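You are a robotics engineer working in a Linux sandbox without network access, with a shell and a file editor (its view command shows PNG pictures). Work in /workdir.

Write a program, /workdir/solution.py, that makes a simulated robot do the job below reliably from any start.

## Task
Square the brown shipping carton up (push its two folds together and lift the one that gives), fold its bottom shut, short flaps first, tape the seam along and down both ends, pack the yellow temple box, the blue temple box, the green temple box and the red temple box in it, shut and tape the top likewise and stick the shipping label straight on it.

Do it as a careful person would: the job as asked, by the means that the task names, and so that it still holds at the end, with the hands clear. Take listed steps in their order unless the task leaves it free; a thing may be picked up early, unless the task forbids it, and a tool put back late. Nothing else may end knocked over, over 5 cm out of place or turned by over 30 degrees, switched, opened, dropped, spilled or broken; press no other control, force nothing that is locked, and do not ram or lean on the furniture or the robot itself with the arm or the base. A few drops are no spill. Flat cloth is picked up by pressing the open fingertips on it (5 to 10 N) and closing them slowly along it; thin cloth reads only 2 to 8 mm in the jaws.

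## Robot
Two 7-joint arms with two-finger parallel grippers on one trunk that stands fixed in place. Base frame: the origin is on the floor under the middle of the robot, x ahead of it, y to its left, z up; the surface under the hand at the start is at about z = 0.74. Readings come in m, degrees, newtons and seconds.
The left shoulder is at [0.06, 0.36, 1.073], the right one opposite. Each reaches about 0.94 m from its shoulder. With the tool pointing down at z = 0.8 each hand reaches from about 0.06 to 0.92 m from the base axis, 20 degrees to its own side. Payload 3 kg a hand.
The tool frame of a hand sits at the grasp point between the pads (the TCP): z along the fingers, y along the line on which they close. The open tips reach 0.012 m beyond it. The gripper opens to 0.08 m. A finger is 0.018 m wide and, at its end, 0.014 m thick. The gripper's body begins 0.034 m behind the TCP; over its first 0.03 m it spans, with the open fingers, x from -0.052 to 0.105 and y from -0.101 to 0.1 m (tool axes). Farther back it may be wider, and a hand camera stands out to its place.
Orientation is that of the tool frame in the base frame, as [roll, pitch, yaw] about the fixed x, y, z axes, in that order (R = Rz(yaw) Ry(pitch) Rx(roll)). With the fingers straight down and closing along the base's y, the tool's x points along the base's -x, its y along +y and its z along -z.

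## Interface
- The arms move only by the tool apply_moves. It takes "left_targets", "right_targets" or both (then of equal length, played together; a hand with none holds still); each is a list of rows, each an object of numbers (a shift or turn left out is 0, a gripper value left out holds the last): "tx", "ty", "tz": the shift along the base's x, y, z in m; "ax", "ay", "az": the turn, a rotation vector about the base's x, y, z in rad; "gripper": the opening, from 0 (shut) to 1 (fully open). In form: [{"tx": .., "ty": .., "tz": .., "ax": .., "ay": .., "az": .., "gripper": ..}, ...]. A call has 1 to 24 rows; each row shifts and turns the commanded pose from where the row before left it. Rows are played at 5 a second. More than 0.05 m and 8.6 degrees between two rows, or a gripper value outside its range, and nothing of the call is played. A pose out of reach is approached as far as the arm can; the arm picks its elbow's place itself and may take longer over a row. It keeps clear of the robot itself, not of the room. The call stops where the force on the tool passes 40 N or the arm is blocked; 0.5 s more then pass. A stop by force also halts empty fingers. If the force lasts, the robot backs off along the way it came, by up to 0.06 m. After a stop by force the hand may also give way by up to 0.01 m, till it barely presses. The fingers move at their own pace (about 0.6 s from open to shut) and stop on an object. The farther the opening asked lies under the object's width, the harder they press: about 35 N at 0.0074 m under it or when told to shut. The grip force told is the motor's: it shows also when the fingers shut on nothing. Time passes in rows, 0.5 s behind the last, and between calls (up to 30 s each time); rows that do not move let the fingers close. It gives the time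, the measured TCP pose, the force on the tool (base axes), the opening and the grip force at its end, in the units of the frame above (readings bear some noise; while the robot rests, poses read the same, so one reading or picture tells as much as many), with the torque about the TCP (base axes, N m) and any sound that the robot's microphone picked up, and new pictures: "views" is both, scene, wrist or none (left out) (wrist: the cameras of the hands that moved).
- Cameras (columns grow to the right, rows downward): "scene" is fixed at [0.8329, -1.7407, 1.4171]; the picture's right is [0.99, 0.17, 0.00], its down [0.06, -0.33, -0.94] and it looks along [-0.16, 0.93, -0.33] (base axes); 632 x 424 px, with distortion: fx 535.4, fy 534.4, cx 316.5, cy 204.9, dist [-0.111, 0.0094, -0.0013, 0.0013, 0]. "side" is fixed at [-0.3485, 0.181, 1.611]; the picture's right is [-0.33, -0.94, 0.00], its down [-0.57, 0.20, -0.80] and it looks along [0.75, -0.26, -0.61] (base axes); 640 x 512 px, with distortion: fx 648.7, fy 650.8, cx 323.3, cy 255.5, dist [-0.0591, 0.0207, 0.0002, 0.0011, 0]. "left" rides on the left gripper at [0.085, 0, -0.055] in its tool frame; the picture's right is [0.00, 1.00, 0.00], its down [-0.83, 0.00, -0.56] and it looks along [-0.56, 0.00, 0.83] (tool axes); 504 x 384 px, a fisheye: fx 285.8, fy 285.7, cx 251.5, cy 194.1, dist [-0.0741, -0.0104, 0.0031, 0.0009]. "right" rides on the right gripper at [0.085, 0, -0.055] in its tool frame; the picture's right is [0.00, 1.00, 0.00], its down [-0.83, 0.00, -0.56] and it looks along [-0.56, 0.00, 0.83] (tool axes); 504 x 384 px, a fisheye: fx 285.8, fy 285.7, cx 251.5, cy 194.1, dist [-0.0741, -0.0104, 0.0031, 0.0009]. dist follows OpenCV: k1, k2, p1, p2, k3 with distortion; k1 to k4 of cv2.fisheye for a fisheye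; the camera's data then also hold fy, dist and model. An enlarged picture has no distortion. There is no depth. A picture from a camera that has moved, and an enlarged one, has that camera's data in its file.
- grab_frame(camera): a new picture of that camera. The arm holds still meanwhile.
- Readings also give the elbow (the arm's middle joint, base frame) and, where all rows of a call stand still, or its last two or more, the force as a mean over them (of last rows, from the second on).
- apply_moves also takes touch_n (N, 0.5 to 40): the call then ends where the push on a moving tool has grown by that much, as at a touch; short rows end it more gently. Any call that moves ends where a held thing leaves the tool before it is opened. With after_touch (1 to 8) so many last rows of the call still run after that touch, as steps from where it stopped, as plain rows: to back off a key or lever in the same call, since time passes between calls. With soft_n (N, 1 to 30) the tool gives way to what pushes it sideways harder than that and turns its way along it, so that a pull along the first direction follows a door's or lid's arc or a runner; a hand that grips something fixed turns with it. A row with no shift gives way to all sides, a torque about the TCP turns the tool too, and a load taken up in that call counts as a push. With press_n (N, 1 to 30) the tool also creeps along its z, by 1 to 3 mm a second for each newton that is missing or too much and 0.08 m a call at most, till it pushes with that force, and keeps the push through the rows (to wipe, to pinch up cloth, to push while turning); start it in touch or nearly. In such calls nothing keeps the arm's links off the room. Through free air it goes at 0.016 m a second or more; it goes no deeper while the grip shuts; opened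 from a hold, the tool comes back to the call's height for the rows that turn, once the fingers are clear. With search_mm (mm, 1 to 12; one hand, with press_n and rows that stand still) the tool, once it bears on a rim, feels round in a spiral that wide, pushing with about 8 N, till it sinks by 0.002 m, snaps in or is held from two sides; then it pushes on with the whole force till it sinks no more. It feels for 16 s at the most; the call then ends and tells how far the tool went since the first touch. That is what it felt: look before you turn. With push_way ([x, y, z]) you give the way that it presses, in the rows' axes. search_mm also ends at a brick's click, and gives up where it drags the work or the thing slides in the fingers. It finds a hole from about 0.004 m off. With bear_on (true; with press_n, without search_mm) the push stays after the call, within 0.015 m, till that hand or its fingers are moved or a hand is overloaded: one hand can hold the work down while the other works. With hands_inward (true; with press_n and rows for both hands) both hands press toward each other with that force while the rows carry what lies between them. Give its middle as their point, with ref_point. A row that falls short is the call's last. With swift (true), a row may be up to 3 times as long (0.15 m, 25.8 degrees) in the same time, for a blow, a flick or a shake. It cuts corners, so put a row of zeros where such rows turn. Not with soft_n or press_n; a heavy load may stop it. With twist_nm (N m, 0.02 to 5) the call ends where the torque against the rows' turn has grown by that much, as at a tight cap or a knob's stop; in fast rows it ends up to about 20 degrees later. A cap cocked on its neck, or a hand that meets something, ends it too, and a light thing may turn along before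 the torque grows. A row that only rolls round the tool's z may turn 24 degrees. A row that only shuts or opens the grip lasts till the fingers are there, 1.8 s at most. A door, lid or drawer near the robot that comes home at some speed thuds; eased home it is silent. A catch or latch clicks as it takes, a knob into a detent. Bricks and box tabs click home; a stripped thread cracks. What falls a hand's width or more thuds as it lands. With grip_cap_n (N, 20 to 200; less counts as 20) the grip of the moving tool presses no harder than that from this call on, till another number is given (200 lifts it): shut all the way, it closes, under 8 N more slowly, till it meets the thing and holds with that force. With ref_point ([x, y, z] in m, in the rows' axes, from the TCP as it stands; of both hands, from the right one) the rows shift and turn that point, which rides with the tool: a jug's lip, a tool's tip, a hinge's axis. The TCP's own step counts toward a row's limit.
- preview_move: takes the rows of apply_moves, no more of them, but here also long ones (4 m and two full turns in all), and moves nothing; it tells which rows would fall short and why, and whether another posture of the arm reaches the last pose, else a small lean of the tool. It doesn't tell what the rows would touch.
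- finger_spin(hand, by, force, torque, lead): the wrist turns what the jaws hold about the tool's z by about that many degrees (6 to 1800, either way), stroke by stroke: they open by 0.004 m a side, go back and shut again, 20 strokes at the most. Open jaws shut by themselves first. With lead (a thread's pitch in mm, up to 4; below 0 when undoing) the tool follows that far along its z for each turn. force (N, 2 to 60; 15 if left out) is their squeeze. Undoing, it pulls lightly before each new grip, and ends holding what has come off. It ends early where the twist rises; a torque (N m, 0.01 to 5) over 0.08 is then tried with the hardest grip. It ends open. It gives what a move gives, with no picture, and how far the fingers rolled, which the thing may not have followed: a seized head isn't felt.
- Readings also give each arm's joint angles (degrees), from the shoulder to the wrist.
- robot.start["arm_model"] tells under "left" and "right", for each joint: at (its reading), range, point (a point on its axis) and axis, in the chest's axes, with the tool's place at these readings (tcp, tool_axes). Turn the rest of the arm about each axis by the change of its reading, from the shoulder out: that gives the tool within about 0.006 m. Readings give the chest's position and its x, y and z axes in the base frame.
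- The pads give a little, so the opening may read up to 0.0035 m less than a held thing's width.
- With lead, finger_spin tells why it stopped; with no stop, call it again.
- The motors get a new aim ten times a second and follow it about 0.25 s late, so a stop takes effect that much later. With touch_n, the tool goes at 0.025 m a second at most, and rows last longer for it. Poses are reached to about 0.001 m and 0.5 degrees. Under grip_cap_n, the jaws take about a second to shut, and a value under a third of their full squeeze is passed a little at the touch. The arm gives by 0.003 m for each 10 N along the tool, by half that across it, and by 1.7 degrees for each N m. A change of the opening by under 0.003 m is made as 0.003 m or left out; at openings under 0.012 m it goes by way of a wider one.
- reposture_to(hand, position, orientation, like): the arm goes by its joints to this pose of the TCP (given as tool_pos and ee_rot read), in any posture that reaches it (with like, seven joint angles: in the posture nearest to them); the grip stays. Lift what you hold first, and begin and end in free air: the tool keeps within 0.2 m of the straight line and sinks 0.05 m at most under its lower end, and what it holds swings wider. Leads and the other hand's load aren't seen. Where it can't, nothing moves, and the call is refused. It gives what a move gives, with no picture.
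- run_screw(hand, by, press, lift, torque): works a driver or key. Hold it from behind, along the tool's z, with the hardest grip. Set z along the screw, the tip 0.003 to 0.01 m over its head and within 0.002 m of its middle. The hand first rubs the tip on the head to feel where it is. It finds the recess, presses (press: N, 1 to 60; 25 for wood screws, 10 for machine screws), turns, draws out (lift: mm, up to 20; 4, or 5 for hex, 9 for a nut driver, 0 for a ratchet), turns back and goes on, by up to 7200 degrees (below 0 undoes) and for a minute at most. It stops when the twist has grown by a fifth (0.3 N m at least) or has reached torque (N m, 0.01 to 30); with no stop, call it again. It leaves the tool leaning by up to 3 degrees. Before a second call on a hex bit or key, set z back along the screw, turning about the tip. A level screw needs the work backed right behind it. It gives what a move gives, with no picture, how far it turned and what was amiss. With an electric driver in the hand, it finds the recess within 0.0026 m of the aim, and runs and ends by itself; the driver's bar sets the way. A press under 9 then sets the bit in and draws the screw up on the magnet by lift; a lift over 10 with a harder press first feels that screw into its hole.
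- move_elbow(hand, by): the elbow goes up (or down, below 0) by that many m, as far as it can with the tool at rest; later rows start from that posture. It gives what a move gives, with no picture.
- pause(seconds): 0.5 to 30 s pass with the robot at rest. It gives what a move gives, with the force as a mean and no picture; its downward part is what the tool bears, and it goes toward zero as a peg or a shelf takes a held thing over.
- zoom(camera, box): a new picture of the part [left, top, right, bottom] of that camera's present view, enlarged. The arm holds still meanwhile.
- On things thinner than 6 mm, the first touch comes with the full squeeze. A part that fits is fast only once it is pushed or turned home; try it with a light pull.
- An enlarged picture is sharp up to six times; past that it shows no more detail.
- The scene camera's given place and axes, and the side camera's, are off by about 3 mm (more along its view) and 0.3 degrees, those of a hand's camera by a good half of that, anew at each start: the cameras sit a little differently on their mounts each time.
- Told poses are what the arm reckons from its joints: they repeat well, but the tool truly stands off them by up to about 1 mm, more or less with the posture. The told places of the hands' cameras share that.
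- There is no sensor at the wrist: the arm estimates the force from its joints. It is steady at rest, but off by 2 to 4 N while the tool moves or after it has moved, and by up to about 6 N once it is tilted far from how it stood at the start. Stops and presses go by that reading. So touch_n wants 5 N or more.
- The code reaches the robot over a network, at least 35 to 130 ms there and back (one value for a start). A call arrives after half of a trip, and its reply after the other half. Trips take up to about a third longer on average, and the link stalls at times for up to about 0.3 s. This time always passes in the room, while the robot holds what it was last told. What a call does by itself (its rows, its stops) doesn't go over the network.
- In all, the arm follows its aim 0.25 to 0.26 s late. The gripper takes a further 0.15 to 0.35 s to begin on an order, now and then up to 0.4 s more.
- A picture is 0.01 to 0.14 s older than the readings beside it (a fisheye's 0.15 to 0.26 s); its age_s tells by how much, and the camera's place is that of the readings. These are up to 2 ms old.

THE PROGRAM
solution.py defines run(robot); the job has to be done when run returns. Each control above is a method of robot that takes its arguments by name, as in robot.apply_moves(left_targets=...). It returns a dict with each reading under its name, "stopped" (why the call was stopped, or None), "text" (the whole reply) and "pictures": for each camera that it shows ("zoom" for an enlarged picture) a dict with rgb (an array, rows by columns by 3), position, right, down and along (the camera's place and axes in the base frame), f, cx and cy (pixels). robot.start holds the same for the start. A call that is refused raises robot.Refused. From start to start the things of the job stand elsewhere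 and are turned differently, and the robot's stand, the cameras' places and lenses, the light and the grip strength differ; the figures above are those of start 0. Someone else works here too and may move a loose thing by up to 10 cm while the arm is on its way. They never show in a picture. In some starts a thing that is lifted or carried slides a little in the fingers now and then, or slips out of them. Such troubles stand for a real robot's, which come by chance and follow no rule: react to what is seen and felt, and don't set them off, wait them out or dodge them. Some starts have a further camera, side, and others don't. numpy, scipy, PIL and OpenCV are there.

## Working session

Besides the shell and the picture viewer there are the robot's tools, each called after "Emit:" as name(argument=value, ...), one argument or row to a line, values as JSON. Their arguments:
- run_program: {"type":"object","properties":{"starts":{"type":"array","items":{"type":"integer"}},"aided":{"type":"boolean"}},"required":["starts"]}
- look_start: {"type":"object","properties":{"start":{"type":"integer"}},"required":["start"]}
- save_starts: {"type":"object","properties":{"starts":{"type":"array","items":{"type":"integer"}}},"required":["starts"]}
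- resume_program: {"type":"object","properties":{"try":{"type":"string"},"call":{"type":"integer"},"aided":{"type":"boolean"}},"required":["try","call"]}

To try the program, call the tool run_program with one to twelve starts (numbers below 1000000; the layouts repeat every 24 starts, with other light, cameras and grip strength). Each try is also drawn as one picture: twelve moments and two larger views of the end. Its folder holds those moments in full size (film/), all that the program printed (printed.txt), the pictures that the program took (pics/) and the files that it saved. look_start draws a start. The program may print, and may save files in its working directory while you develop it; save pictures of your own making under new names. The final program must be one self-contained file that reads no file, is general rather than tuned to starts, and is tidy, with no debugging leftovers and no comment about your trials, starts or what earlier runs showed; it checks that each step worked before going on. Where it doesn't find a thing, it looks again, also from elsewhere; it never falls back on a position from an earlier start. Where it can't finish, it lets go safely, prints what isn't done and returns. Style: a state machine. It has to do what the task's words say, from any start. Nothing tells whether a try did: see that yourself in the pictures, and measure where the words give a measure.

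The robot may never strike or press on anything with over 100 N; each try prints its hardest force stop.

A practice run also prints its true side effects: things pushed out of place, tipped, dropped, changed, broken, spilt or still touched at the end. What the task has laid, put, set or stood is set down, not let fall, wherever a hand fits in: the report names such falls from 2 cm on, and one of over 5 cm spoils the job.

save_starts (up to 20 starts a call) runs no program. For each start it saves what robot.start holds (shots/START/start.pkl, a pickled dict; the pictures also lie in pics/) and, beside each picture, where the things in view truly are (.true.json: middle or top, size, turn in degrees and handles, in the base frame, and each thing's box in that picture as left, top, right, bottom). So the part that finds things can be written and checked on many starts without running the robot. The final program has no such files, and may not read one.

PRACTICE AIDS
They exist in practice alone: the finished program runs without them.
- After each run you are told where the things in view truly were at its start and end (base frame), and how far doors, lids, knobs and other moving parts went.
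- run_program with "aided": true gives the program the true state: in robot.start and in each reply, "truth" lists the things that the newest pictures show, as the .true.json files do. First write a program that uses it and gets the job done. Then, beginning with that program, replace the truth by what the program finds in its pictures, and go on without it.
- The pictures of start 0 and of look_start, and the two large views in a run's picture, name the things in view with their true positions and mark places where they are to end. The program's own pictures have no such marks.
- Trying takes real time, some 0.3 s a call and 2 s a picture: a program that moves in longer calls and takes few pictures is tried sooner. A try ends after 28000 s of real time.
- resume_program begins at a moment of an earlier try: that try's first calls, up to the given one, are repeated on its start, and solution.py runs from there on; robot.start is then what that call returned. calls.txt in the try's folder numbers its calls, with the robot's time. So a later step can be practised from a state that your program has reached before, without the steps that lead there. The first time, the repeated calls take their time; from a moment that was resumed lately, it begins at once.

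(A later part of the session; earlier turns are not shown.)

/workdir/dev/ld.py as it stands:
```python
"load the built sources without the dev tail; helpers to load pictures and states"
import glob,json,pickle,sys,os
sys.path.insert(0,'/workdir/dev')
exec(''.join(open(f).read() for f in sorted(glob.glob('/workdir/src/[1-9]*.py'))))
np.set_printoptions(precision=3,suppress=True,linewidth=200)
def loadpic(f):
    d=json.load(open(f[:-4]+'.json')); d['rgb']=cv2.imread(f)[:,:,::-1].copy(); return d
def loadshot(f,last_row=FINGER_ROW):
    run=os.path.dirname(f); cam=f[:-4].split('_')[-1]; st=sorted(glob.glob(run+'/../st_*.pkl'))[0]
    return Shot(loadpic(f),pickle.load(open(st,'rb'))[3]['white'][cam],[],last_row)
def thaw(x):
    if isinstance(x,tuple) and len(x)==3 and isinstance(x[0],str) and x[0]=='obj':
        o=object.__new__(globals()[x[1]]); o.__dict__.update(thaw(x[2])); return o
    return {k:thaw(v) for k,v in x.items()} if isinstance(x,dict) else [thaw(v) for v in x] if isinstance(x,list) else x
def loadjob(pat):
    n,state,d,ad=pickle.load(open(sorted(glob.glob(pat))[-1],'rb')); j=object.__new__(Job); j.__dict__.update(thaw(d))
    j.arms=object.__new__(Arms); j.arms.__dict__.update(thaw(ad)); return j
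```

```bash
cd /workdir; cat src/60_tape.py
```

```text
    # ---- taping

    def see_gun(self):
        """Find the lying tape gun, from further places if need be."""
        for yaw, pitch, distance in ((-5, 20, 0.36), (20, 15, 0.42), (-25, 25, 0.46)):
            view = looking_at(self.gun(GUN_MIDDLE), distance, aim(yaw, pitch))
            self.arms.fly(right=within_reach("right", view), jaws={"right": STROKE}, rest=1)
            found = find_gun(self.arms.shot("right"), self.gun(GUN_MIDDLE), 0.35)
            if found:
                self.gun = found
                return found
        raise Trouble("the tape gun can't be seen")

    def has_room(self, hands, guns):
        """Whether the right arm reaches these poses, and it and the gun stay off the carton and the leaflet."""
        fixed = [*self.carton.boards(), self.leaflet()]

        def arm_fits(pose):
            forearm = np.linspace(pose(0, 0, -0.2), SHOULDER["right"], 20)
            return (slack("right", pose) > -0.018 and clearance(forearm, fixed) > 0.065
                    and clearance(pose(hand_skin(STROKE)), fixed) > 0.008)

        def gun_room(gun):
            points = np.vstack(gun_shapes(gun) + [gun(ROLLER)])
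            return min(clearance(points, fixed[:-1]) - 0.015, clearance(points, fixed[-1:]) + 0.02,
                       self.table.local(gun(GUN_PIVOT))[1] - 0.07, 0)

        return all(map(arm_fits, hands)) and min(map(gun_room, guns)) > gun_room(guns[0]) - 0.002

    def way_of_swinging(self, gun, angle):
        """The hand's poses that turn the lying gun about its roll, with one finger at the end of its handle:
        the far finger of the open hand pulls (angle below 0), the shut fingers push. None if there is no room."""

        def touching(turn, yaw, gap=0.0):
            place = swung(gun, turn)(-0.046, (0.013 + gap) * np.sign(angle), 0.004)
            return Pose(place + rot(Z, yaw) @ Y * (STROKE / 2 if angle < 0 else FINGER), aim(yaw, pitch))

        farthest, turns = max(angle, 0), np.linspace(0, angle, 6)
        pitch = 40 if np.linalg.norm((swung(gun, farthest).p - SHOULDER["right"])[:2]) > 0.8 else 20
        yaws = gun.yaw + farthest - np.arange(20, 41, 4)
        yaw = next((y for y in yaws if slack("right", touching(farthest, y, 0.007)) > 0.006), yaws[-1])
        way = [touching(0, yaw, 0.007 if angle < 0 else 0.012), *(touching(turn, yaw) for turn in turns),
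               touching(angle, yaw, 0.008)]
        return way if self.has_room([way[0], way[-2]], [swung(gun, turn) for turn in turns]) else None

    def swing_gun(self, angle):
        arms, (start, *stroke, end) = self.arms, self.way_of_swinging(self.gun, angle)
        arms.fly(right=within_reach("right", start.moved(Z * 0.07)), jaws={"right": STROKE * (angle < 0)}, rest=2)
        arms.move(right=start, step=0.015)
        arms.move(right=stroke, step=0.012)
        arms.fly(right=[end, end.moved(Z * 0.07 - 0.02 * unit(end.R[:, 2] * (1, 1, 0)))], step=0.02)

    def easing_swing(self, gun, ease):
        """The angle of the swing after which the gun is best taken; None if none makes it so easy."""
        angle = max((side * angle for angle in range(6, 46, 2) for side in (-1, 1)),
                    key=lambda angle: ease_of_taking(swung(gun, angle)))
        return angle if ease_of_taking(swung(gun, angle)) > ease and self.way_of_swinging(gun, angle) else None

    def way_of_towing(self, spot, guns):
        """The hand's poses with a fingertip on a spot of the gun in these poses; None if there is no room."""
        ways = ([towing(gun(spot), pitch) for gun in guns] for pitch in (35, 45, 55, 67))
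        return next((way for way in ways if self.has_room(way, guns)), None)

    def way_by_roll(self, gun, shift):
        """A way that shifts the gun by the near rim of its roll."""
        hub = gun(GUN_HUB)
        rim = gun.local(hub + 0.042 * unit((SHOULDER["right"] - hub) * (1, 1, 0)))
        return self.way_of_towing(rim, [gun.moved(shift * share) for share in np.linspace(0, 1, 4)])

    def way_by_handle(self, gun):
        """A way that draws the roll nearer by the handle, or first turns a handle that points elsewhere."""
        turn = wrap(bearing(gun(GUN_HEEL) - SHOULDER["right"]) + 29 - gun.yaw)
        if abs(turn) < 40:
            plans = [[gun, gun.at(-0.04, 0, 0)]]
        else:
            plans = [[swung(gun, angle, GUN_HEEL) for angle in np.linspace(0, np.clip(turn, -most, most), 7)]
                     for most in (90, 50)]
        ways = (self.way_of_towing(vec(x, 0, 0.016), guns) for guns in plans for x in (-0.052, -0.057, -0.025, 0.005))
        return next(filter(None, ways), None)

    def tow_gun(self, way):
        """Press the fingertip on the lying gun and lead it along a way."""
        arms = self.arms
        arms.grip(right=STROKE)
        arms.reposture("right", within_reach("right", way[0].moved(Z * 0.13), 0.03), TAKING_GUN)
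        arms.fly(right=[way[0].moved(Z * 0.04), way[0].moved(Z * 0.008)], step=0.015)
        arms.move(right=way[0].moved(-Z * 0.018), step=0.002, touch_n=7, leeway=0.01)
        way = [pose.moved(Z * (arms.target["right"].p[2] - pose.p[2])) for pose in way]
        arms.move(right=way[1:], step=0.01, leeway=0.01)
        arms.fly(right=[way[-1].moved(Z * 0.035), within_reach("right", way[-1].moved(Z * 0.15), 0.03)], step=0.015)
        self.park("right")

    def ways_into_reach(self, gun):
        """By the roll to where a swing will do; else by the handle; else by the roll to where that can be got at."""
        shifts = [rot(Z, course) @ X * length for length in np.arange(0.05, 0.22, 0.02) for course in range(0, 360, 20)]
        yield from (self.way_by_roll(gun, shift) for shift in shifts
                    if self.easing_swing(gun.moved(shift * 0.8), 0.011))
        yield self.way_by_handle(gun)
        yield from (self.way_by_roll(gun, shift) for shift in shifts if self.way_by_handle(gun.moved(shift * 0.8)))

    def shift_gun(self):
        """Swing the gun's handle into reach. A gun that lies too far off or too askew for that is towed."""
        if angle := self.easing_swing(self.gun, 0.003):
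            self.swing_gun(angle)
        else:
            way = next(filter(None, self.ways_into_reach(self.gun)), None)
            require(way, "the tape gun is out of reach")
            self.tow_gun(way)
            if not self.taped:
                self.press_seam()
        self.see_gun()
        return "take_gun"

    def find_gun_home(self):
        """Where someone has moved the gun to, it belongs from now on."""
        last = self.gun
        if np.linalg.norm(self.see_gun()(GUN_MIDDLE) - last(GUN_MIDDLE)) > 0.02:
            self.gun_home, self.gun_place = self.gun, None
        return "take_gun"

    def take_gun(self):
        """Grip the gun behind its roll and lift it."""
        arms = self.arms
        if ease_of_taking(self.gun) < 0.003:
            return "shift_gun"
        arms.reposture("right", (self.gun @ GUN_GRIP).moved(Z * 0.09), TAKING_GUN)
        require(arms.joints("right")[4] > 0, "the right wrist is turned the wrong way")
        gun = find_gun(arms.shot("right", BODY_ROW), self.gun(GUN_MIDDLE), 0.25)
        if gun is None or np.linalg.norm(gun.p - self.gun.p) > 0.015:
            return "find_gun_home"
        self.gun, self.gun_place, grip = gun, self.gun_place or gun, gun @ GUN_GRIP
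        arms.move(right=[grip.moved(Z * 0.03), grip], jaws={"right": 0.05}, step=0.015)
        arms.grip(right=0)
        self.grip = GUN_GRIP
        arms.move(right=[grip.moved(Z * 0.02), grip.moved(Z * 0.1 - gun.R[:, 0] * 0.02)], step=0.015, rest=1)
        self.see_gun_in_hand()
        return "lay_gun_down" if self.taped else "bring_gun"

    def holds_gun(self):
        return self.grip is not None and 0.018 < self.arms.opening("right") < 0.032

    def see_gun_in_hand(self):
        """Measure how the gun sits in the jaws: it may slide and tilt between the pads. Shading
        feigns a small tilt, so only a large one is believed."""
        require(self.holds_gun(), "the tape gun is not in the jaws")
        shot = self.arms.shot("right", BODY_ROW)
        shot.hiding.clear()
        ideal, pads = self.arms.pose("right") @ GUN_GRIP.inverse(), GUN_GRIP.p

        def seat(q):
            return ideal.at(*(pads + q[:3]), rot(Y, q[3]) @ rot(Z, q[4]), pads)

        view = View(shot, ideal(0.095, 0.015, 0.02), 0.07)
        found, score = fit([(view, view.evidence("red"))], lambda q: gun_red_shapes(seat(q)), np.zeros(5),
                           (0.007, 0.001, 0.003, 3, 1), pull=vec(0, 30, 30, 0, 30), rounds=30)
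        if score > 0.2:      # else glare hides the roll's hub, and the last measure stands
            tilted = abs(found[3]) > 3.6
            self.grip = seat(found * (1, 0, tilted, tilted, 0)).inverse() @ self.arms.pose("right")

    def rolling(self, x, z, swing):
        """The right hand's pose for the gun's roller at x, z in the plane of the seam, with the
        gun's head swung to the right from straight down and the roller's axis along the end walls."""
        R = np.column_stack([vec(sin(swing), 0, -cos(swing)), vec(cos(swing), 0, sin(swing)), -Y])
        return self.carton.pose.at(x, 0, z, rot(Z, self.carton.shear - 90) @ R, ROLLER) @ self.grip

    def carrying_gun(self):
        """Poses and postures from the gun's place to the carton's right end; the elbow swings over."""
        at = self.carton.pose.at
        return [(at(0.27, -0.04, 0.28, rot(Z, 100) @ GUN_GRIP.R), (30, 35, -55, 95, 70, 55, 95)),
                (at(0.24, -0.08, 0.33, rot(Z, 125) @ GUN_GRIP.R), (-15, 10, 0, 105, 35, 55, 85)),
                (at(0.24, -0.08, 0.33, rot(Z, 160) @ GUN_GRIP.R), (-65, 30, 60, 100, 0, 80, 70)),
                (self.rolling(0.16, 0.25, -60), (-80, 55, 80, 100, 25, 42, -30))]

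    def carry_gun(self, pose, like):
        self.arms.reposture("right", pose, like)
        require(self.holds_gun(), "the tape gun has left the jaws")

    def bring_gun(self):
        for pose, like in self.carrying_gun():
            self.carry_gun(pose, like)
        return "tape_right_end"

    def on_seam(self, station, lift=0.0):
        """The hand's pose at a station of the tape's way: its length from the middle of the seam
        (to the right), how far the board there faces right from up, and the gun's swing."""
        length, facing, swing = station
        out = ROLLER_RADIUS + lift
        return self.rolling(np.clip(length, -END, END) + out * sin(facing),
                            self.carton.top - max(abs(length) - END, 0) + out * cos(facing), swing)

    def held_back(self, station):
        """How far the roller stands off its aim, outward from the board."""
        arms, roller = self.arms, self.grip.local(ROLLER)
        outward = self.carton.pose.R @ vec(sin(station[1]), 0, cos(station[1]))
        return (arms.pose("right")(roller) - arms.target["right"](roller)) @ outward

    def bear_on(self, station):
        """Set the roller's aim so deep that the board holds the roller back by its bite."""
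        for _ in range(8):
            missing = self.bite + self.idle - self.held_back(station)
            pried = self.arms.opening("right") - 0.0227      # a weak grip gives way before the arm does
            if pried > 0:
                missing = min(missing, -0.002 * (pried > 0.0008))
            if abs(missing) < 0.0009:
                return
            self.depth += np.clip(missing, -0.004, 0.0028)
            self.arms.move(right=self.on_seam(station, -self.depth), step=0.002)
        raise Trouble("the roller finds no firm board")

    def set_roller(self, station, cant=0):
        """From just off the board, look how the gun sits and set the roller down, canted so far."""
        self.arms.move(right=self.on_seam(station, 0.007), step=0.01, rest=1)
        self.see_gun_in_hand()
        self.grip = Pose().at(*ROLLER, rot(Y, cant), ROLLER) @ self.grip
        self.depth, self.idle, self.since_rip = 0.0, max(self.held_back(station), 0), [station]
        self.arms.move(right=[self.on_seam(station, 0.006), self.on_seam(station)], step=0.003)

    def lay_tape(self, *stations):
        """Roll on through the stations. The roll rips for each 2 cm that it pays out; where the
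        tape snaps or stays silent, the roller starts again, otherwise canted, where it last ripped."""
        arms, ahead, cants = self.arms, [], [2, -2, 4, -4]
        for a, b in zip((self.since_rip[-1], *stations), stations):
            ahead += list(np.linspace(a, b, int(abs(b[0] - a[0]) / 0.017) + 2)[1:])
        while ahead:
            passed = self.since_rip
            self.bear_on(passed[-1])
            passed.append(ahead.pop(0))
            arms.move(right=self.on_seam(passed[-1], -self.depth), step=0.004, turn=4)
            heard = arms.listen()
            silent = abs(passed[-1][0] - passed[0][0]) > 0.04 and "rip" not in heard
            if silent or ("snap" in heard and len(passed) > 2):
                require(cants, "the tape does not stick")
                arms.move(right=[self.on_seam(station, 0.007) for station in passed[::-1]], step=0.01)
                self.set_roller(passed[0], cants.pop(0))
                ahead = passed[1:] + ahead
            elif "rip" in heard:
                self.since_rip = passed[-1:]

    def tape_right_end(self):
        """Start the strip low on the right wall and roll it up over the edge."""
        arms, first, last = self.arms, (END + 0.048, 90, -55), (END - 0.004, 0, -52)
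        arms.move(right=[self.on_seam((END, 90, -60), 0.025), self.on_seam(first, 0.02)], step=0.02)
        self.bite = ROLLER_BITE
        self.set_roller(first)
        self.lay_tape((END + 0.03, 90, -64), (END + 0.002, 90, -64))
        arms.move(right=self.on_seam((END, 65, -62), -0.6 * self.depth - 0.001), step=0.003)
        self.depth, self.idle, self.since_rip = 0.0025, 0.0, [last]
        arms.move(right=[self.on_seam(station, -self.depth) for station in ((END, 35, -58), last)], step=0.003)
        return "tape_seam"

    def tape_seam(self):
        """Roll on to the left edge; the left hand lets go of the seam on the way."""
        arms = self.arms
        self.lay_tape((0.1, 0, -38))
        for station in ((0.075, 0, -27), (0.06, 0, -20), (0.045, 0, -12), (0.03, 0, -5), (0.015, 0, -3)):
            self.lay_tape(station)
            for _ in range(5):      # with the elbow low, the wrist turns over instead of bending back
                turned, bent = arms.joints("right")[4:6]
                if ((turned > -70 and station[0] > 0.04) or bent < 9) and arms.now["right_elbow"][2] > 1.14:
                    arms.call("move_elbow", hand="right", by=-0.035)
        self.lay_tape((-0.01, 0, 0))
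        require(arms.joints("right")[5] > -15, "the right wrist bends the wrong way")
        waiting = self.steadying(0.28, -0.12)
        arms.move(left=arms.target["left"].moved(Z * 0.04 - self.carton.pose.R[:, 0] * 0.02), step=0.015)
        arms.fly(left=waiting, jaws={"left": 0})
        arms.reposture("left", waiting, (35, 15, -5, 85, 35, 75, -155))
        self.lay_tape((0.01 - END, 0, 12))
        return "tape_left_end"

    def steadying(self, height, shift=0.0):
        """The left hand's shut fingers on the far flap, with the arm over the tape gun. They lean
        more where the carton stands farther off."""

        def leaning(more, x, z):
            return self.carton.pose.at(x - 0.053 - 0.002 * more, 0.062, self.carton.top + z + 0.0002 * more,
                                       aim(1.6 * more - 50, 30 + more) @ rot(Z, 70), TIP)

        return leaning(next((more for more in range(14) if slack("left", leaning(more, 0, 0.07)) > 0.012), 14),
                       shift, height)

    def tape_left_end(self):
        """Steady the carton, roll the strip down the left wall and tear it off."""
        arms = self.arms
        swing, tail, self.bite = (79, 0.05, 0.0039) if self.carton.upright else (82, 0.062, 0.0034)
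        first, low, last = [(-END - down, -90, swing) for down in (0.005, tail - 0.007, tail)]
        arms.move(right=[self.on_seam((0.01 - END, 0, s), 0.009) for s in np.linspace(12, swing, 5)], step=0.02)
        arms.move(left=[self.steadying(0.07), self.steadying(0.012)], step=0.025)
        arms.move(left=self.steadying(-0.0065), step=0.004)
        arms.move(right=[self.on_seam((-END, facing, swing), 0.008) for facing in (-30, -60, -90)], step=0.006)
        self.set_roller(first)
        self.lay_tape(low)
        arms.move(right=self.on_seam(last, -self.depth), step=0.004, rest=1)
        arms.move(right=self.on_seam(last, 0.02), step=0.01)
        arms.move(left=self.steadying(0.04), step=0.015)
        arms.fly(left=self.steadying(0.28, -0.12))
        arms.move(right=[self.rolling(-0.17, self.carton.top + 0.01, 65),
                         self.rolling(-0.16, self.carton.top + 0.09, 35)], step=0.02)
        require("snap" in arms.listen(), "the tape did not tear off")
        self.taped = True
        return "return_gun"

    def return_gun(self):
        """Carry the gun back from over the carton; the wrist turns back on the way."""
        arms, way = self.arms, self.carrying_gun()[::-1]
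        if arms.joints("right")[4] < -50:
            arms.move(right=[self.rolling(0, self.carton.top + 0.08, 10), self.rolling(0.15, 0.25, 2)], step=0.03)
            way.insert(0, (self.rolling(0.16, 0.25, -25), (-82, 62, 88, 110, -15, 22, -30)))
        start = min(range(len(way)), key=lambda i: np.abs(np.subtract(way[i][1], arms.joints("right"))).sum())
        for pose, like in way[start:]:
            self.carry_gun(pose, like)
        return "lay_gun_down"

    def lay_gun_down(self):
        """Lay the gun down where it was taken; if the seam is not taped yet, it is taken anew."""
        arms = self.arms
        self.see_gun_in_hand()
        down = self.gun_place @ self.grip
        self.carry_gun(down.moved(Z * 0.09), TAKING_GUN)
        arms.move(right=down.moved(Z * 0.02), step=0.015)
        arms.move(right=down, step=0.005, touch_n=12)
        arms.grip(right=0.05)
        self.gun, self.grip = self.gun_place, None
        arms.fly(right=down.moved(Z * 0.1))
        return "check_tape" if self.taped else "look_again_for_gun"

    def check_tape(self):
        """Look at the strip from both ends. One with gaps gets another over it."""
        arms, carton = self.arms, self.carton
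        self.park("right")
        arms.fly(left=PARKED["left"])
        arms.fly(right=looking_at(carton.pose(END, 0, carton.top), 0.36, aim(carton.pose.yaw + 160, 20)),
                 left=looking_at(carton.pose(0, 0, carton.top), 0.46, aim(self.table.yaw, 25)), rest=1)
        shots, self.strips = [arms.shot(hand) for hand in SHOULDER], self.strips + 1
        if bare_length(shots, self.see_carton(shots, flaps=SHUT)) < 0.015:
            self.done("tape its top" if carton.upright else "tape its bottom")
        elif self.strips < 3:
            self.taped = False
            return "look_again_for_gun"
        return "tidy_gun" if carton.upright else "turn_over"

    def tidy_gun(self):
        """Swing the gun's handle back to how it lay, and push a gun that was towed back to its place."""
        home = self.gun_home
        for _ in range(4):
            gun = self.see_gun()
            angle, shift = wrap(home.yaw - gun.yaw), home(GUN_MIDDLE) - gun(GUN_MIDDLE)
            swing = np.clip(angle - 4 * np.sign(angle), -35, 35)
            way = next(filter(None, (self.way_by_roll(gun, shift * share) for share in (0.9, 0.75, 0.6))), None)
            if abs(angle) > 12 and self.way_of_swinging(gun, swing):
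                self.swing_gun(swing)
            elif np.linalg.norm(shift) > 0.035 and way:
                self.tow_gun(way)
            else:
                break
        require(abs(angle) < 28 and np.linalg.norm(shift) < 0.045, "the tape gun is not back in its place")
        self.done("put the tape gun back")
        return "take_label"

    def recover_taping(self):
        """Take the roller off the carton. A gun that is still held is laid down and taken anew."""
        arms, carton = self.arms, self.carton
        arms.settle("left", "right")
        if not self.holds_seam() and arms.pose("left").p[2] < carton.top + TABLE_Z + 0.2:
            arms.fly(left=within_reach("left", arms.target["left"].moved(Z * 0.04)), step=0.015)
            arms.fly(left=self.steadying(0.28, -0.12))
        gun = arms.pose("right") @ (self.grip or GUN_GRIP).inverse()
        x, _, z = carton.pose.local(gun(ROLLER))
        aside = carton.pose.R[:, 0] * np.sign(x) * 0.015 * (z < carton.top)
        if self.holds_gun() and gun.R[2, 2] > 0.7 and gun.p[2] < TABLE_Z + 0.2:
            arms.fly(right=arms.target["right"].moved(Z * 0.03), step=0.015)
            return "lay_gun_down"
        arms.fly(right=[arms.target["right"].moved(aside + Z * rise)
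                        for rise in (0, max(carton.top + 0.06 - z, 0))], step=0.02)
        if self.holds_gun():
            return "return_gun"
        if self.grip:
            self.gun, self.grip = on_table(*gun(GUN_MIDDLE)[:2], self.gun.yaw, GUN_HEIGHT).at(*-GUN_MIDDLE), None
        self.searches += self.taped and carton.upright      # once the top is taped, the job can go on without the gun
        return "look_again_for_gun" if self.searches < 4 else "check_tape"

    def look_again_for_gun(self):
        """After a mishap, measure the carton and the gun anew, and hold an untaped seam shut again."""
        arms = self.arms
        self.park("right")
        if self.taped:
            self.park("left")
            self.see_carton(spread=0.02, flaps=SHUT)
        elif self.holds_seam():
            self.press_seam()
            if not self.looks_shut() or self.misplaced():
                return "recover_folding"
        else:
            self.park("left")
            if min(self.see_carton(spread=0.02, flaps=(8, 0, 8, 0), doubt=True).flaps) < 78 or self.misplaced():
                return "recover_folding"
            self.carton.flaps[:] = 90
            arms.fly(left=self.carton.pose.at(-0.2, 0, self.carton.crease + 0.15, aim(0, 45)), jaws={"left": 0.048})
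            self.press_seam()
        self.see_gun()
        return "take_gun"
```

```bash
cd /workdir; cat runs/109_start218/printed.txt | cut -c1-200; grep -n "pick_box\|place_box\|draw_box\|shift_box\|check_packing" runs/110_start218/out.txt | cut -c1-120; cat dev/fj.py; cat dev/tail.py | head -120
```

```text
place_box: stopped in row 18 (right hand): the arm was blocked (forearm on something outside); the commanded pose is now the measured one
place_box: stopped in row 18 (right hand): the arm was blocked (forearm on something outside); the commanded pose is now the measured one
place_box: stopped in row 18 (right hand): the arm was blocked (forearm on something outside); the commanded pose is now the measured one
place_box: stopped in row 18 (right hand): the arm was blocked (forearm on something outside); the commanded pose is now the measured one
place_box: stopped in row 18 (right hand): the arm was blocked (forearm on something outside); the commanded pose is now the measured one
place_box: stopped in row 18 (right hand): the arm was blocked (forearm on something outside); the commanded pose is now the measured one
place_box: stopped in row 18 (right hand): the arm was blocked (forearm on something outside); the commanded pose is now the measured one
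place_box: stopped in row 18 (right hand): the arm was blocked (forearm on something outside); the commanded pose is now the measured one
place_box: stopped in row 18 (right hand): the arm was blocked (forearm on something outside); the commanded pose is now the measured one
Not done: pack the boxes; fold its top; tape its top; put the tape gun back; stick the label on straight
56:202 check_packing t=408 real=841
59:204 pick_box t=410 real=846
62:212 place_box t=425 real=870
65:228 check_packing t=459 real=929
68:230 pick_box t=460 real=933
71:238 place_box t=474 real=954
74:254 check_packing t=509 real=1014
77:256 pick_box t=510 real=1018
80:264 place_box t=524 real=1040
83:280 check_packing t=558 real=1099
86:282 pick_box t=560 real=1103
89:291 place_box t=578 real=1127
92:302 check_packing t=606 real=1170
95:304 end bring_back real=1175 ['fold its top', 'tape its top', 'put the tape gun back', 'stick the label on straight']
"rebuild a job from the pictures of a try of the clean build"
from ld import *
def sh(run,n,h='right',last=FINGER_ROW): return Shot(loadpic(f'{run}/pics/{n:03d}_{h}.png'),white_of(loadpic(f'{run}/pics/000_{h}.png')),[],last)
def mk(run):
    j=object.__new__(Job); s=sh(run,2); j.flat=find_flat_carton(s,s.pose.p); j.table=find_table(s,j.flat)
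    j.gun=j.gun_home=find_gun(s,j.flat(0.42,0,0),0.35); j.boxes={}; j.label=find_label(sh(run,3,'left'),j.flat(-0.25,0.2,0),0.3,FEEDER_TOP,j.flat.yaw+90)
    j.carton=Carton(j.work_poses()[0],False,88,(90,)*4); return j
def show(j,g,tag=''):
    print(tag,'gun',g.p[:2],'yaw %.1f'%g.yaw,'hub dist %.3f'%np.linalg.norm((g(GUN_HUB)-SHOULDER['right'])[:2]),'handle end dist %.3f'%np.linalg.norm((g(-0.055,0,0)-SHOULDER['right'])[:2]),'table: hub',j.table.local(g(GUN_HUB))[:2],'end',j.table.local(g(-0.055,0,0))[:2],'ease %.3f'%ease_of_taking(g))


# ======== DEV ========
import pickle, os, glob, time, traceback, sys
np.set_printoptions(precision=3, suppress=True, linewidth=200)
_fit = fit; LOG = [0]
def fit(sights, model, *a, **k):
    r = _fit(sights, model, *a, **k); ims = []
    for v, w in sights:
        im = np.dstack([w * 100 + 128] * 3).astype(np.uint8); im[~v.shown] = (90, 60, 60)
        cs, _ = cv2.findContours(v.outline(model(r[0])), cv2.RETR_LIST, cv2.CHAIN_APPROX_NONE); cv2.drawContours(im, cs, -1, (0, 0, 255), 1)
        cv2.putText(im, f'{r[1]:.2f}', (5, 25), 0, 0.8, (0, 255, 255), 2); ims.append(im)
    LOG.append(r[1]); cv2.imwrite(f'fit_{D.n:03d}_{len(LOG):03d}.jpg', np.hstack(ims)); return r
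class D: heard = ''; n = 0; truth = {}; job = None
class Proxy:
    def __init__(s, r): s._r = r; s.start = r.start; s.Refused = r.Refused
    def __getattr__(s, k):
        def f(**a):
            r = getattr(s._r, k)(**a); D.n += 1; D.heard += ' ' + (r.get('heard') or '')
            for t in r.get('truth') or []: D.truth[t['name'].replace('brown shipping ', '')] = dict(t, n=D.n)
            D.log.write(f"{D.n} {k} t={r.get('t')} " + ' '.join(f"{h[0]}{mm(r[h + '_tool_pos'])} F{mm(r[h + '_ft_force'], 1)} w{r[h + '_width'] * 1000:.1f} q{mm(r[h + '_joint angles'], 1)} E{mm(r[h + '_elbow'])}" for h in SHOULDER if h + '_width' in r and (h + '_targets' in a or a.get('hand') == h)) + f" {r.get('heard') or ''} {r.get('stopped') or ''} {' '.join(l for l in r.get('text', '').splitlines() if 'out of reach' in l)} | {joints()} {cart() if D.job and D.job.carton else ''}\n"); D.log.flush()
            return r
        return f
def mm(x, k=1000): return '[' + ' '.join(f'{a * k:.0f}' for a in x) + ']'
def joints():
    o = ''
    for n, t in sorted(D.truth.items()):
        if 'now' in t and abs(t['now']) > 1.5 and 'back wall' not in n and 'right wall' not in n and t['n'] >= D.n - 2:
            w = n.split()[1:]; o += {'back': 'K'}.get(w[0], w[0][0].upper()) + w[1][0] + f"{t['now']:.0f} "
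    return o
def rep(tag='', hands=('left', 'right'), pic=None, jt=True):
    j = D.job; a = j.arms
    if pic: a.call('grab_frame', camera=pic)
    K = j.carton.pose if j.carton else j.flat or Pose()
    print(' ', D.n, tag, joints() if jt else '', ' '.join(f"{h[0]}{mm(K.local(a.pose(h).p))} F{mm(a.force(h) @ K.R, 1)} w{a.opening(h) * 1000:.0f} e{np.linalg.norm(a.pose(h).p - a.target[h].p) * 1000:.0f}" for h in hands), flush=True)
_see = Job.see_carton
def see(s, *a, **k):
    old = s.carton
    try: return _see(s, *a, **k)
    finally:
        c = s.carton; o = f"  {D.n} see d{mm(old.pose.local(c.pose.p)[:2])} y{c.pose.yaw:.1f} sh{c.shear:.0f} fl{mm(c.flaps, 1)} s{LOG[-1]:.2f}"
        t = D.truth.get('carton')
        if t and t['n'] >= D.n - 2:
            b = vec(cos(c.shear), sin(c.shear), 0) * SHORT / 2 + Y * BOARD / 2; p = c.pose.local(t['centre'])
            o += f" err{mm((p - b * np.sign(p[1]))[:2])} {wrap(t['yaw'] - c.pose.yaw, 180):.1f} " + joints()
        print(o, flush=True)
Job.see_carton = see
_seel = Job.see_lying
def seel(s, *a, **k):
    old = s.flat
    try: return _seel(s, *a, **k)
    finally:
        t = D.truth.get('carton'); print(f"  {D.n} lying d{mm(old.local(s.flat.p)[:2])} sh{s.shear:.0f} s{LOG[-1]:.2f}", f"err{mm(s.flat.local(t['centre'])[:2])} {t['yaw'] - s.flat.yaw:.1f} " + joints() if t else '', flush=True)
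Job.see_lying = seel
def dev_job(robot):
    D.log = open('log.txt', 'w'); robot = Proxy(robot); state = 'survey'
    if RESUME:
        D.n, state, d, ad = pickle.load(open(RESUME, 'rb'))
        def thaw(x):
            if isinstance(x, tuple) and len(x) == 3 and isinstance(x[0], str) and x[0] == 'obj':
                o = object.__new__(globals()[x[1]]); o.__dict__.update(thaw(x[2])); return o
            return {k: thaw(v) for k, v in x.items()} if isinstance(x, dict) else [thaw(v) for v in x] if isinstance(x, list) else x
        robot.start = dict(robot.start, pictures={h: {'rgb': np.ones((384, 504, 3))} for h in SHOULDER})
        job = Job(robot); job.__dict__.update(thaw(d)); now = job.arms.now; job.arms.__dict__.update(thaw(ad)); job.arms.now.update(now)
    else: job = Job(robot)
    for h in SHOULDER:
        if np.linalg.norm(job.arms.pose(h).p - job.arms.target[h].p) > 0.02: job.arms.settle(h)
    D.job = job; return job, START or state
def save(job, state):
    def freeze(x):
        if isinstance(x, (Pose, Block, Carton)): return ('obj', type(x).__name__, freeze(x.__dict__))
        return {k: freeze(v) for k, v in x.items() if k not in ('pictures', 'truth')} if isinstance(x, dict) else [freeze(v) for v in x] if isinstance(x, list) else x
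    pickle.dump((D.n, state, freeze({k: v for k, v in job.__dict__.items() if k != 'arms'}), freeze({k: v for k, v in job.arms.__dict__.items() if k != 'robot'})), open(f'st_{D.n:03d}_{state}.pkl', 'wb'))
QUIET = False; _print = print
def print(*a, **k):
    line = ' '.join(map(str, a)); open('out.txt', 'a').write(line + '\n')
    if not QUIET or 'TROUBLE' in line or ' end ' in line: _print(line[:260] if QUIET else line, flush=True)
def run(robot):
    job, state = dev_job(robot); t0 = time.time(); first = True; visits = collections.Counter()
    while state and hasattr(job, state) and (first or state != STOP):
        visits[state] += 1
        if visits[state] > (4 if RECOVERY.get(state) == state else 14): state = 'give_up'
        save(job, state); print(D.n, state, f"t={job.arms.now['t']:.0f} real={time.time() - t0:.0f}", flush=True); first = False
        try: state = getattr(job, state)()
        except Trouble as e:
            print(D.n, 'TROUBLE', state, str(e)[:130], [f'{f.name}:{f.lineno}' for f in traceback.extract_tb(sys.exc_info()[2])[1:3]]); rep()
            state = RECOVERY.get(state, 'give_up')
    save(job, state); print(D.n, 'end', state, f"real={time.time() - t0:.0f}", job.to_do, {k: v for k, v in visits.items() if k in ('shift_box', 'take_gun', 'pick_box')})
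def zoom_at(cam, P, half=60):
    sys.path.insert(0,'/workdir/dev'); import lib0
    a=D.job.arms; pic=a.call('grab_frame',camera=cam)['pictures'][cam] if cam not in D.__dict__ else getattr(D,cam); setattr(D,cam,pic) if cam in('scene','side') else None
    u,v=lib0.project(pic,P)[0]; H,W=pic['rgb'].shape[:2]; hv=half*H/W
    u=np.clip(u,half,W-half); v=np.clip(v,hv,H-hv); a.call('zoom',camera=cam,box=[int(u-half),int(v-hv),int(u+half),int(v+hv)])
_sg = Job.see_gun
def sg(s):
    g = _sg(s); t = D.truth.get('red tape gun'); h = s.gun_home
    print(f"  {D.n} gun y{g.yaw:.0f} moved{mm(s.table.R.T @ (g(GUN_MIDDLE) - h(GUN_MIDDLE)))} slack{slack('right', g @ GUN_GRIP) * 1000:.0f} s{LOG[-1]:.2f}", f"err{mm(g.local(t['handles'][0]))} {t['yaw'] - g.yaw:.0f}" if t and t['n'] >= D.n - 1 else '', flush=True); return g
Job.see_gun = sg
_sh = Job.see_gun_in_hand
def sh(s):
    try: _sh(s)
    finally:
        g = s.arms.pose('right') @ s.grip.inverse(); t = D.truth.get('red tape gun')
        print(f"  {D.n} inhand d{mm(s.grip.p - GUN_GRIP.p)} piv{np.degrees(turn_between(GUN_GRIP, s.grip)[1]):.1f} s{LOG[-1]:.2f} w{s.arms.opening('right') * 1000:.1f} grip{s.arms.now['right_gripper_force']:.0f}", f"err h{mm(g.local(t['handles'][0]))} c{mm(g.local(t['centre']) - GUN_MIDDLE)}" if t and t['n'] >= D.n - 1 else '', flush=True)
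Job.see_gun_in_hand = sh
def cart():
    c = D.job.carton; t = D.truth.get('carton')
    if not t or t['n'] < D.n - 2: return ''
    b = Y * (SHORT + BOARD) / 2; p = c.pose.local(t['centre'])
    return f"cart{mm((p - b * np.sign(p[1]))[:2])} {wrap(t['yaw'] - c.pose.yaw, 180):.1f}"
_lt = Job.lay_tape
def lt(s, *st):
    n = D.n; D.heard = ''
    try: return _lt(s, *st)
    finally:
        a = s.arms; K = s.carton.pose; r = s.grip.local(ROLLER)
        print(f"  {n}-{D.n} lay {st[0][0]*1000:.0f}..{st[-1][0]*1000:.0f} depth{s.depth*1000:.1f} w{a.opening('right')*1000:.1f} q{mm(a.joints('right'), 1)} {cart()} {''.join(w[0] for w in D.heard.split())}", flush=True)
Job.lay_tape = lt
_sb = Job.see_boxes
def sb(s, reach):
```

```bash
cd /workdir; cat runs/109_start218/calls.txt | sed -n '195,300p' | cut -c1-200 | head -110
```

```text
195 392.0 s apply_moves
196 393.8 s apply_moves
197 395.5 s apply_moves
198 399.1 s apply_moves
199 399.1 s grab_frame
200 399.2 s grab_frame
201 404.4 s reposture_to
202 406.9 s reposture_to
203 409.3 s apply_moves
204 409.4 s grab_frame
205 413.1 s apply_moves
206 413.2 s grab_frame
207 418.3 s apply_moves
208 418.4 s grab_frame
209 421.9 s apply_moves
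210 423.6 s apply_moves
211 425.1 s apply_moves
212 426.6 s apply_moves
213 428.4 s apply_moves
214 429.6 s apply_moves
215 431.3 s apply_moves
216 432.7 s apply_moves
217 434.1 s apply_moves
218 435.3 s apply_moves
219 438.0 s apply_moves
220 438.1 s grab_frame
221 442.3 s apply_moves
222 442.3 s grab_frame
223 445.9 s apply_moves
224 446.0 s grab_frame
225 449.2 s apply_moves
226 450.9 s apply_moves
227 452.4 s apply_moves
228 453.8 s apply_moves
229 455.9 s apply_moves
230 458.7 s apply_moves
231 458.7 s grab_frame
232 462.8 s apply_moves
233 468.2 s apply_moves
234 469.8 s apply_moves
235 474.3 s apply_moves
236 475.4 s apply_moves
237 476.6 s apply_moves
238 478.0 s apply_moves
239 480.1 s apply_moves
240 481.7 s apply_moves
241 483.1 s apply_moves
242 484.8 s apply_moves
243 486.4 s apply_moves
244 488.7 s apply_moves
245 490.1 s apply_moves
246 490.1 s grab_frame
247 495.2 s apply_moves
248 495.2 s grab_frame
249 498.4 s apply_moves
250 498.4 s grab_frame
251 501.3 s apply_moves
252 503.1 s apply_moves
253 504.8 s apply_moves
254 506.1 s apply_moves
255 508.3 s apply_moves
256 511.5 s apply_moves
257 511.5 s grab_frame
258 515.4 s apply_moves
259 520.8 s apply_moves
260 522.3 s apply_moves
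261 526.5 s apply_moves
262 528.7 s apply_moves
263 530.1 s apply_moves
264 533.5 s apply_moves
265 535.8 s apply_moves
266 537.2 s apply_moves
267 538.3 s apply_moves
268 539.5 s apply_moves
269 542.7 s apply_moves
270 542.7 s grab_frame
271 548.0 s apply_moves
272 548.0 s grab_frame
273 551.2 s apply_moves
274 551.2 s grab_frame
275 554.6 s apply_moves
276 556.4 s apply_moves
277 558.0 s apply_moves
278 559.4 s apply_moves
279 561.6 s apply_moves
280 564.8 s apply_moves
281 564.8 s grab_frame
282 569.0 s apply_moves
283 574.4 s apply_moves
284 575.9 s apply_moves
285 580.1 s apply_moves
286 582.3 s apply_moves
287 583.8 s apply_moves
288 587.2 s apply_moves
289 589.3 s apply_moves
290 590.7 s apply_moves
291 591.6 s apply_moves
292 592.8 s apply_moves
293 596.1 s apply_moves
294 596.2 s grab_frame
295 601.0 s apply_moves
296 601.1 s grab_frame
297 604.2 s apply_moves
298 604.2 s grab_frame
299 607.7 s apply_moves
300 609.5 s apply_moves
```

```bash
cd /workdir; sed -n '201,232p' runs/110_start218/log.txt | cut -c1-150 | grep -v grab_frame; for s in 222 223 224; do echo $s; for n in $(grep " place_box t" runs/110_start$s/out.txt | cut -d' ' -f1); do sed -n "$((n+2))p;$((n+6))p" runs/110_start$s/log.txt | cut -c1-130; done; done
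```

```text
201 reposture_to t=405.3 l[300 260 1140] F[-1 0 2] w79.9 q[23 -57 -0 154 0 82 -22] E[-143 445 1314]    | Kb90 Lw88 Rb90  cart[-5 -0] -0.1
202 reposture_to t=407.7 r[500 -500 1120] F[1 1 0] w0.0 q[-18 -17 0 130 -0 67 -38] E[48 -356 1399]    | Kb90 Lw88 Rb90  cart[-5 -0] -0.1
203 apply_moves t=410.2 r[712 -273 1094] F[-0 1 -1] w0.0 q[-1 29 13 74 -6 90 -1] E[282 -347 1312]    | Kb90 Fb90 Lw88 Rb90  cart[-5 -0] -0.1
205 apply_moves t=414.1 r[467 -86 997] F[0 0 -0] w79.9 q[9 -2 25 131 1 56 -1] E[117 -316 1392]    | Kb90 Fb90 Lb90 Lw88 Rb90  cart[-6 -1] -0.2
207 apply_moves t=417.2 r[479 -80 868] F[-0 0 -1] w79.9 q[11 16 23 131 -10 42 2] E[212 -299 1356]    | Kb90 Fb90 Lb90 Lw88  cart[-6 -1] -0.2
209 apply_moves t=420.0 r[480 -80 799] F[0 0 0] w54.1 q[13 26 19 130 -17 34 6] E[256 -286 1324]    | Kb90 Fb90 Lb90 Lw88  cart[-6 -1] -0.2
210 apply_moves t=421.8 r[480 -80 769] F[0 2 0] w54.1 q[15 30 17 129 -19 30 8] E[273 -279 1307]    | Kb90 Fb90 Lb90 Lw88 Rb90  cart[-6 -1] -0.2
211 apply_moves t=423.5 r[480 -80 769] F[0 2 0] w41.9 q[15 30 17 129 -19 30 8] E[273 -279 1307]    | Kb90 Fb90 Lb90 Lw88 Rb90  cart[-6 -1] -0.2
212 apply_moves t=424.9 r[480 -80 819] F[1 2 -4] w41.9 q[12 23 20 131 -15 36 5] E[243 -290 1334]    | Kb90 Fb90 Lb90 Lw88 Rb90  cart[-6 -1] -0.2
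213 apply_moves t=427.0 r[515 -109 1030] F[-0 2 -4] w41.9 q[7 2 23 122 -2 64 -9] E[140 -319 1387]    | Kb90 Fb90 Lb90 Lw88 Rb90  cart[-6 -1] -0.2
214 apply_moves t=429.6 r[714 -273 1095] F[1 -1 -4] w41.9 q[-0 29 11 72 -6 91 -1] E[285 -345 1310]    | Kb90 Fb90 Lb90 Lw88 Rb90  cart[-6 -1] -0.2
216 apply_moves t=432.4 r[692 -277 982] F[0 -1 -4] w41.9 q[-4 25 14 97 -7 66 -1] E[267 -356 1326]    | Kb90 Fb90 Lw88 Rb90  cart[-5 -0] -0.3
217 apply_moves t=437.8 r[702 -275 871] F[0 1 -4] w41.9 q[-3 35 12 98 -9 55 1] E[309 -355 1284]    | Kb90 Fb90 Lw88 Rb90  cart[-5 2] -0.3
218 apply_moves t=439.3 r[698 -276 851] F[-0 0 -2] w41.9 q[-3 37 12 99 -9 53 1] E[314 -355 1279]    | Kb90 Fb90 Lw88 Rb90  cart[-5 3] -0.3
219 apply_moves t=443.5 r[693 -254 776] F[-1 1 2] w41.9 q[-6 46 15 97 -3 46 -5] E[342 -367 1237]    | Kb90 Fb90 Lb90 Lw88 Rb90  cart[-5 3] -0.3
220 apply_moves t=445.1 r[693 -254 776] F[1 0 0] w49.8 q[-6 46 15 97 -2 46 -6] E[342 -368 1237]    | Kb90 Fb90 Lb90 Lw88 Rb90  cart[-5 3] -0.3
221 apply_moves t=446.2 r[692 -256 810] F[-0 1 -1] w49.8 q[-6 41 15 99 -3 49 -4] E[329 -366 1258]    | Kb90 Fb90 Lb90 Lw88 Rb90  cart[-5 3] -0.3
222 apply_moves t=448.1 r[702 -293 811] F[0 2 -0] w0.0 q[1 40 6 99 -14 48 5] E[327 -344 1261]    | Kb90 Fb90 Lb90 Lw88 Rb90  cart[-5 3] -0.3
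223 apply_moves t=450.3 r[702 -294 774] F[-0 1 -0] w0.0 q[2 45 6 98 -15 45 6] E[340 -341 1240]    | Kb90 Fb90 Lb90 Lw88 Rb90  cart[-5 3] -0.3
224 apply_moves t=451.9 r[694 -258 773] F[2 -1 -2] w0.0 q[-4 45 13 98 -6 45 -2] E[341 -360 1239]    | Kb90 Fb90 Lb90 Lw88 Rb90  cart[-33 2] 0.7
225 apply_moves t=453.4 r[693 -257 774] F[1 0 -1] w79.9 q[-4 45 13 98 -6 45 -2] E[341 -360 1239]    | Kb90 Fb90 Lb90 Lw88 Rb90  cart[-35 2] 0.7
226 apply_moves t=455.0 r[701 -294 774] F[2 -0 -1] w79.9 q[2 44 5 98 -15 45 6] E[339 -341 1241]    | Kb90 Fb90 Lb90 Lw88 Rb90  cart[-5 4] -1.3
227 apply_moves t=456.6 r[697 -275 778] F[1 0 1] w19.5 q[-1 44 9 98 -10 45 2] E[339 -351 1243]    | Kb90 Fb90 Lb90 Lw88 Rb90  cart[-5 4] -1.3
228 apply_moves t=459.1 r[697 -275 978] F[-0 1 -1] w19.5 q[-2 26 12 96 -6 66 -1] E[270 -351 1323]    | Kb90 Fb90 Lb90 Lw88 Rb90  cart[-5 4] -1.3
229 apply_moves t=460.5 r[712 -272 1096] F[1 1 0] w19.5 q[-0 28 11 74 -6 90 -2] E[282 -345 1312]    | Kb90 Fb90 Lb90 Lw88 Rb90  cart[-5 4] -1.3
231 apply_moves t=464.7 r[374 -26 998] F[-0 2 0] w79.5 q[17 -8 30 137 5 55 -4] E[73 -313 1396]    | Kb90 Fb90 Lb90 Lw88 Rb90  cart[-4 -1] 0.3
222
253 apply_moves t=510.8 r[769 -338 1098] F[0 -0 -4] w41.8 q[-3 38 8 57 -6 92 -8] E[321 -360 1270]    | Kb90 Fb90 Lb90 Lw88 Rb90  c
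257 apply_moves t=520.5 r[765 -340 851] F[1 -0 -3] w41.8 q[-3 47 7 80 -7 61 -7] E[347 -366 1229]    | Kb90 Fb90 Lw88 Rb90  cart[-5
279 apply_moves t=560.0 r[775 -336 1098] F[1 -1 -3] w41.8 q[-1 40 6 54 -5 94 -7] E[327 -357 1261]    | Kb90 Fb90 Lb90 Lw88 Rb90  c
283 apply_moves t=570.0 r[771 -337 852] F[0 -0 -3] w41.8 q[-4 48 8 78 -8 62 -5] E[350 -367 1224]    | Kb90 Fb90 Ft-2 Lw88 Rb90  ca
305 apply_moves t=609.8 r[776 -336 1097] F[2 -0 -3] w41.8 q[-2 40 7 54 -6 93 -8] E[328 -357 1260]    | Kb90 Fb90 Lb90 Lw88  cart[-
309 apply_moves t=619.6 r[772 -338 851] F[1 0 -3] w41.8 q[-2 48 6 78 -7 61 -7] E[350 -363 1224]    | Kb90 Fb90 Lb90 Lw88 Rb90  car
331 apply_moves t=658.1 r[777 -334 1097] F[1 -0 -4] w41.8 q[-2 41 8 53 -6 94 -8] E[329 -358 1258]    | Kb90 Fb90 Lb90 Lw88  cart[-
335 apply_moves t=668.0 r[774 -336 851] F[1 -1 -2] w41.8 q[-4 49 8 77 -8 62 -6] E[351 -368 1221]    | Kb90 Fb90 Lb90 Lw88 Rb90  ca
223
215 apply_moves t=427.3 r[722 -285 1095] F[-0 1 -3] w42.0 q[-1 30 11 70 -6 92 -3] E[290 -347 1304]    | Kb90 Fb90 Lb90 Lw88 Rb90  
219 apply_moves t=437.1 r[707 -287 852] F[-0 2 -1] w42.0 q[-3 37 11 97 -9 53 -1] E[317 -357 1275]    | Kb90 Fb90 Lw88 Rb90  cart[-
241 apply_moves t=477.6 r[724 -280 1094] F[1 1 -1] w42.0 q[-0 32 11 69 -6 92 -2] E[294 -346 1300]    | Kb90 Fb90 Lb90 Lw88 Rb90  c
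245 apply_moves t=487.3 r[709 -284 851] F[2 -1 -1] w42.0 q[-3 38 11 96 -9 54 0] E[319 -357 1271]    | Kb90 Fb90 Lw88 Rb90  cart[-5
268 apply_moves t=533.0 r[705 -248 1083] F[1 2 -2] w42.0 q[-10 27 27 81 -14 84 -25] E[273 -360 1321]    | Kb90 Fb90 Lb90 Lw88  car
272 apply_moves t=542.6 r[716 -282 871] F[-0 1 -0] w42.0 q[-10 38 20 94 -15 57 5] E[318 -377 1273]    | Kb90 Fb90 Ft-2 Lw88 Rb90  
295 apply_moves t=582.8 r[728 -286 1095] F[2 1 -2] w42.0 q[-8 33 22 68 -12 93 2] E[300 -362 1295]    | Kb90 Fb90 Lb90 Lw88 Rb90  c
299 apply_moves t=592.5 r[713 -289 851] F[1 1 -0] w42.0 q[-10 40 20 95 -16 55 5] E[323 -380 1266]    | Kb90 Fb90 Lb90 Lw88 Rb90  c
224
229 apply_moves t=483.0 r[721 -332 1095] F[-0 -1 -4] w41.9 q[-3 29 8 72 -6 91 -8] E[285 -360 1309]    | Kb90 Fb90 Lb90 Lw88 Rb90  
233 apply_moves t=492.9 r[706 -335 851] F[-1 1 -4] w41.9 q[-5 37 9 98 -8 52 -5] E[314 -371 1278]    | Kb90 Fb90 Lw88 Rb90  cart[-6
255 apply_moves t=535.9 r[729 -328 1096] F[0 -1 -4] w41.9 q[-5 31 12 69 -7 92 -6] E[294 -364 1301]    | Kb90 Fb90 Lb90 Lw88 Rb90  
259 apply_moves t=546.0 r[714 -331 852] F[1 0 -3] w41.9 q[-8 38 12 96 -10 54 -3] E[319 -377 1272]    | Kb90 Fb90 Ft-2 Lw88 Rb90  c
281 apply_moves t=586.1 r[727 -336 1099] F[-0 1 -4] w41.9 q[-7 27 13 76 -7 86 -8] E[276 -368 1318]    | Kb90 Fb90 Lb90 Lw88 Rb90  
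285 apply_moves t=596.2 r[722 -337 853] F[-0 -0 -3] w41.9 q[-8 39 12 94 -12 55 -5] E[322 -380 1266]    | Kb90 Fb90 Ft-3 Lw88 Rb90 
307 apply_moves t=637.4 r[731 -333 1096] F[-0 0 -4] w41.9 q[-7 28 14 74 -8 86 -9] E[282 -368 1313]    | Kb90 Fb90 Lb90 Lw88 Rb90  
311 apply_moves t=647.5 r[727 -333 851] F[-1 0 -3] w41.9 q[-8 40 13 92 -12 55 -5] E[326 -380 1261]    | Kb90 Fb90 Ft-4 Lb90 Lw88 R
```

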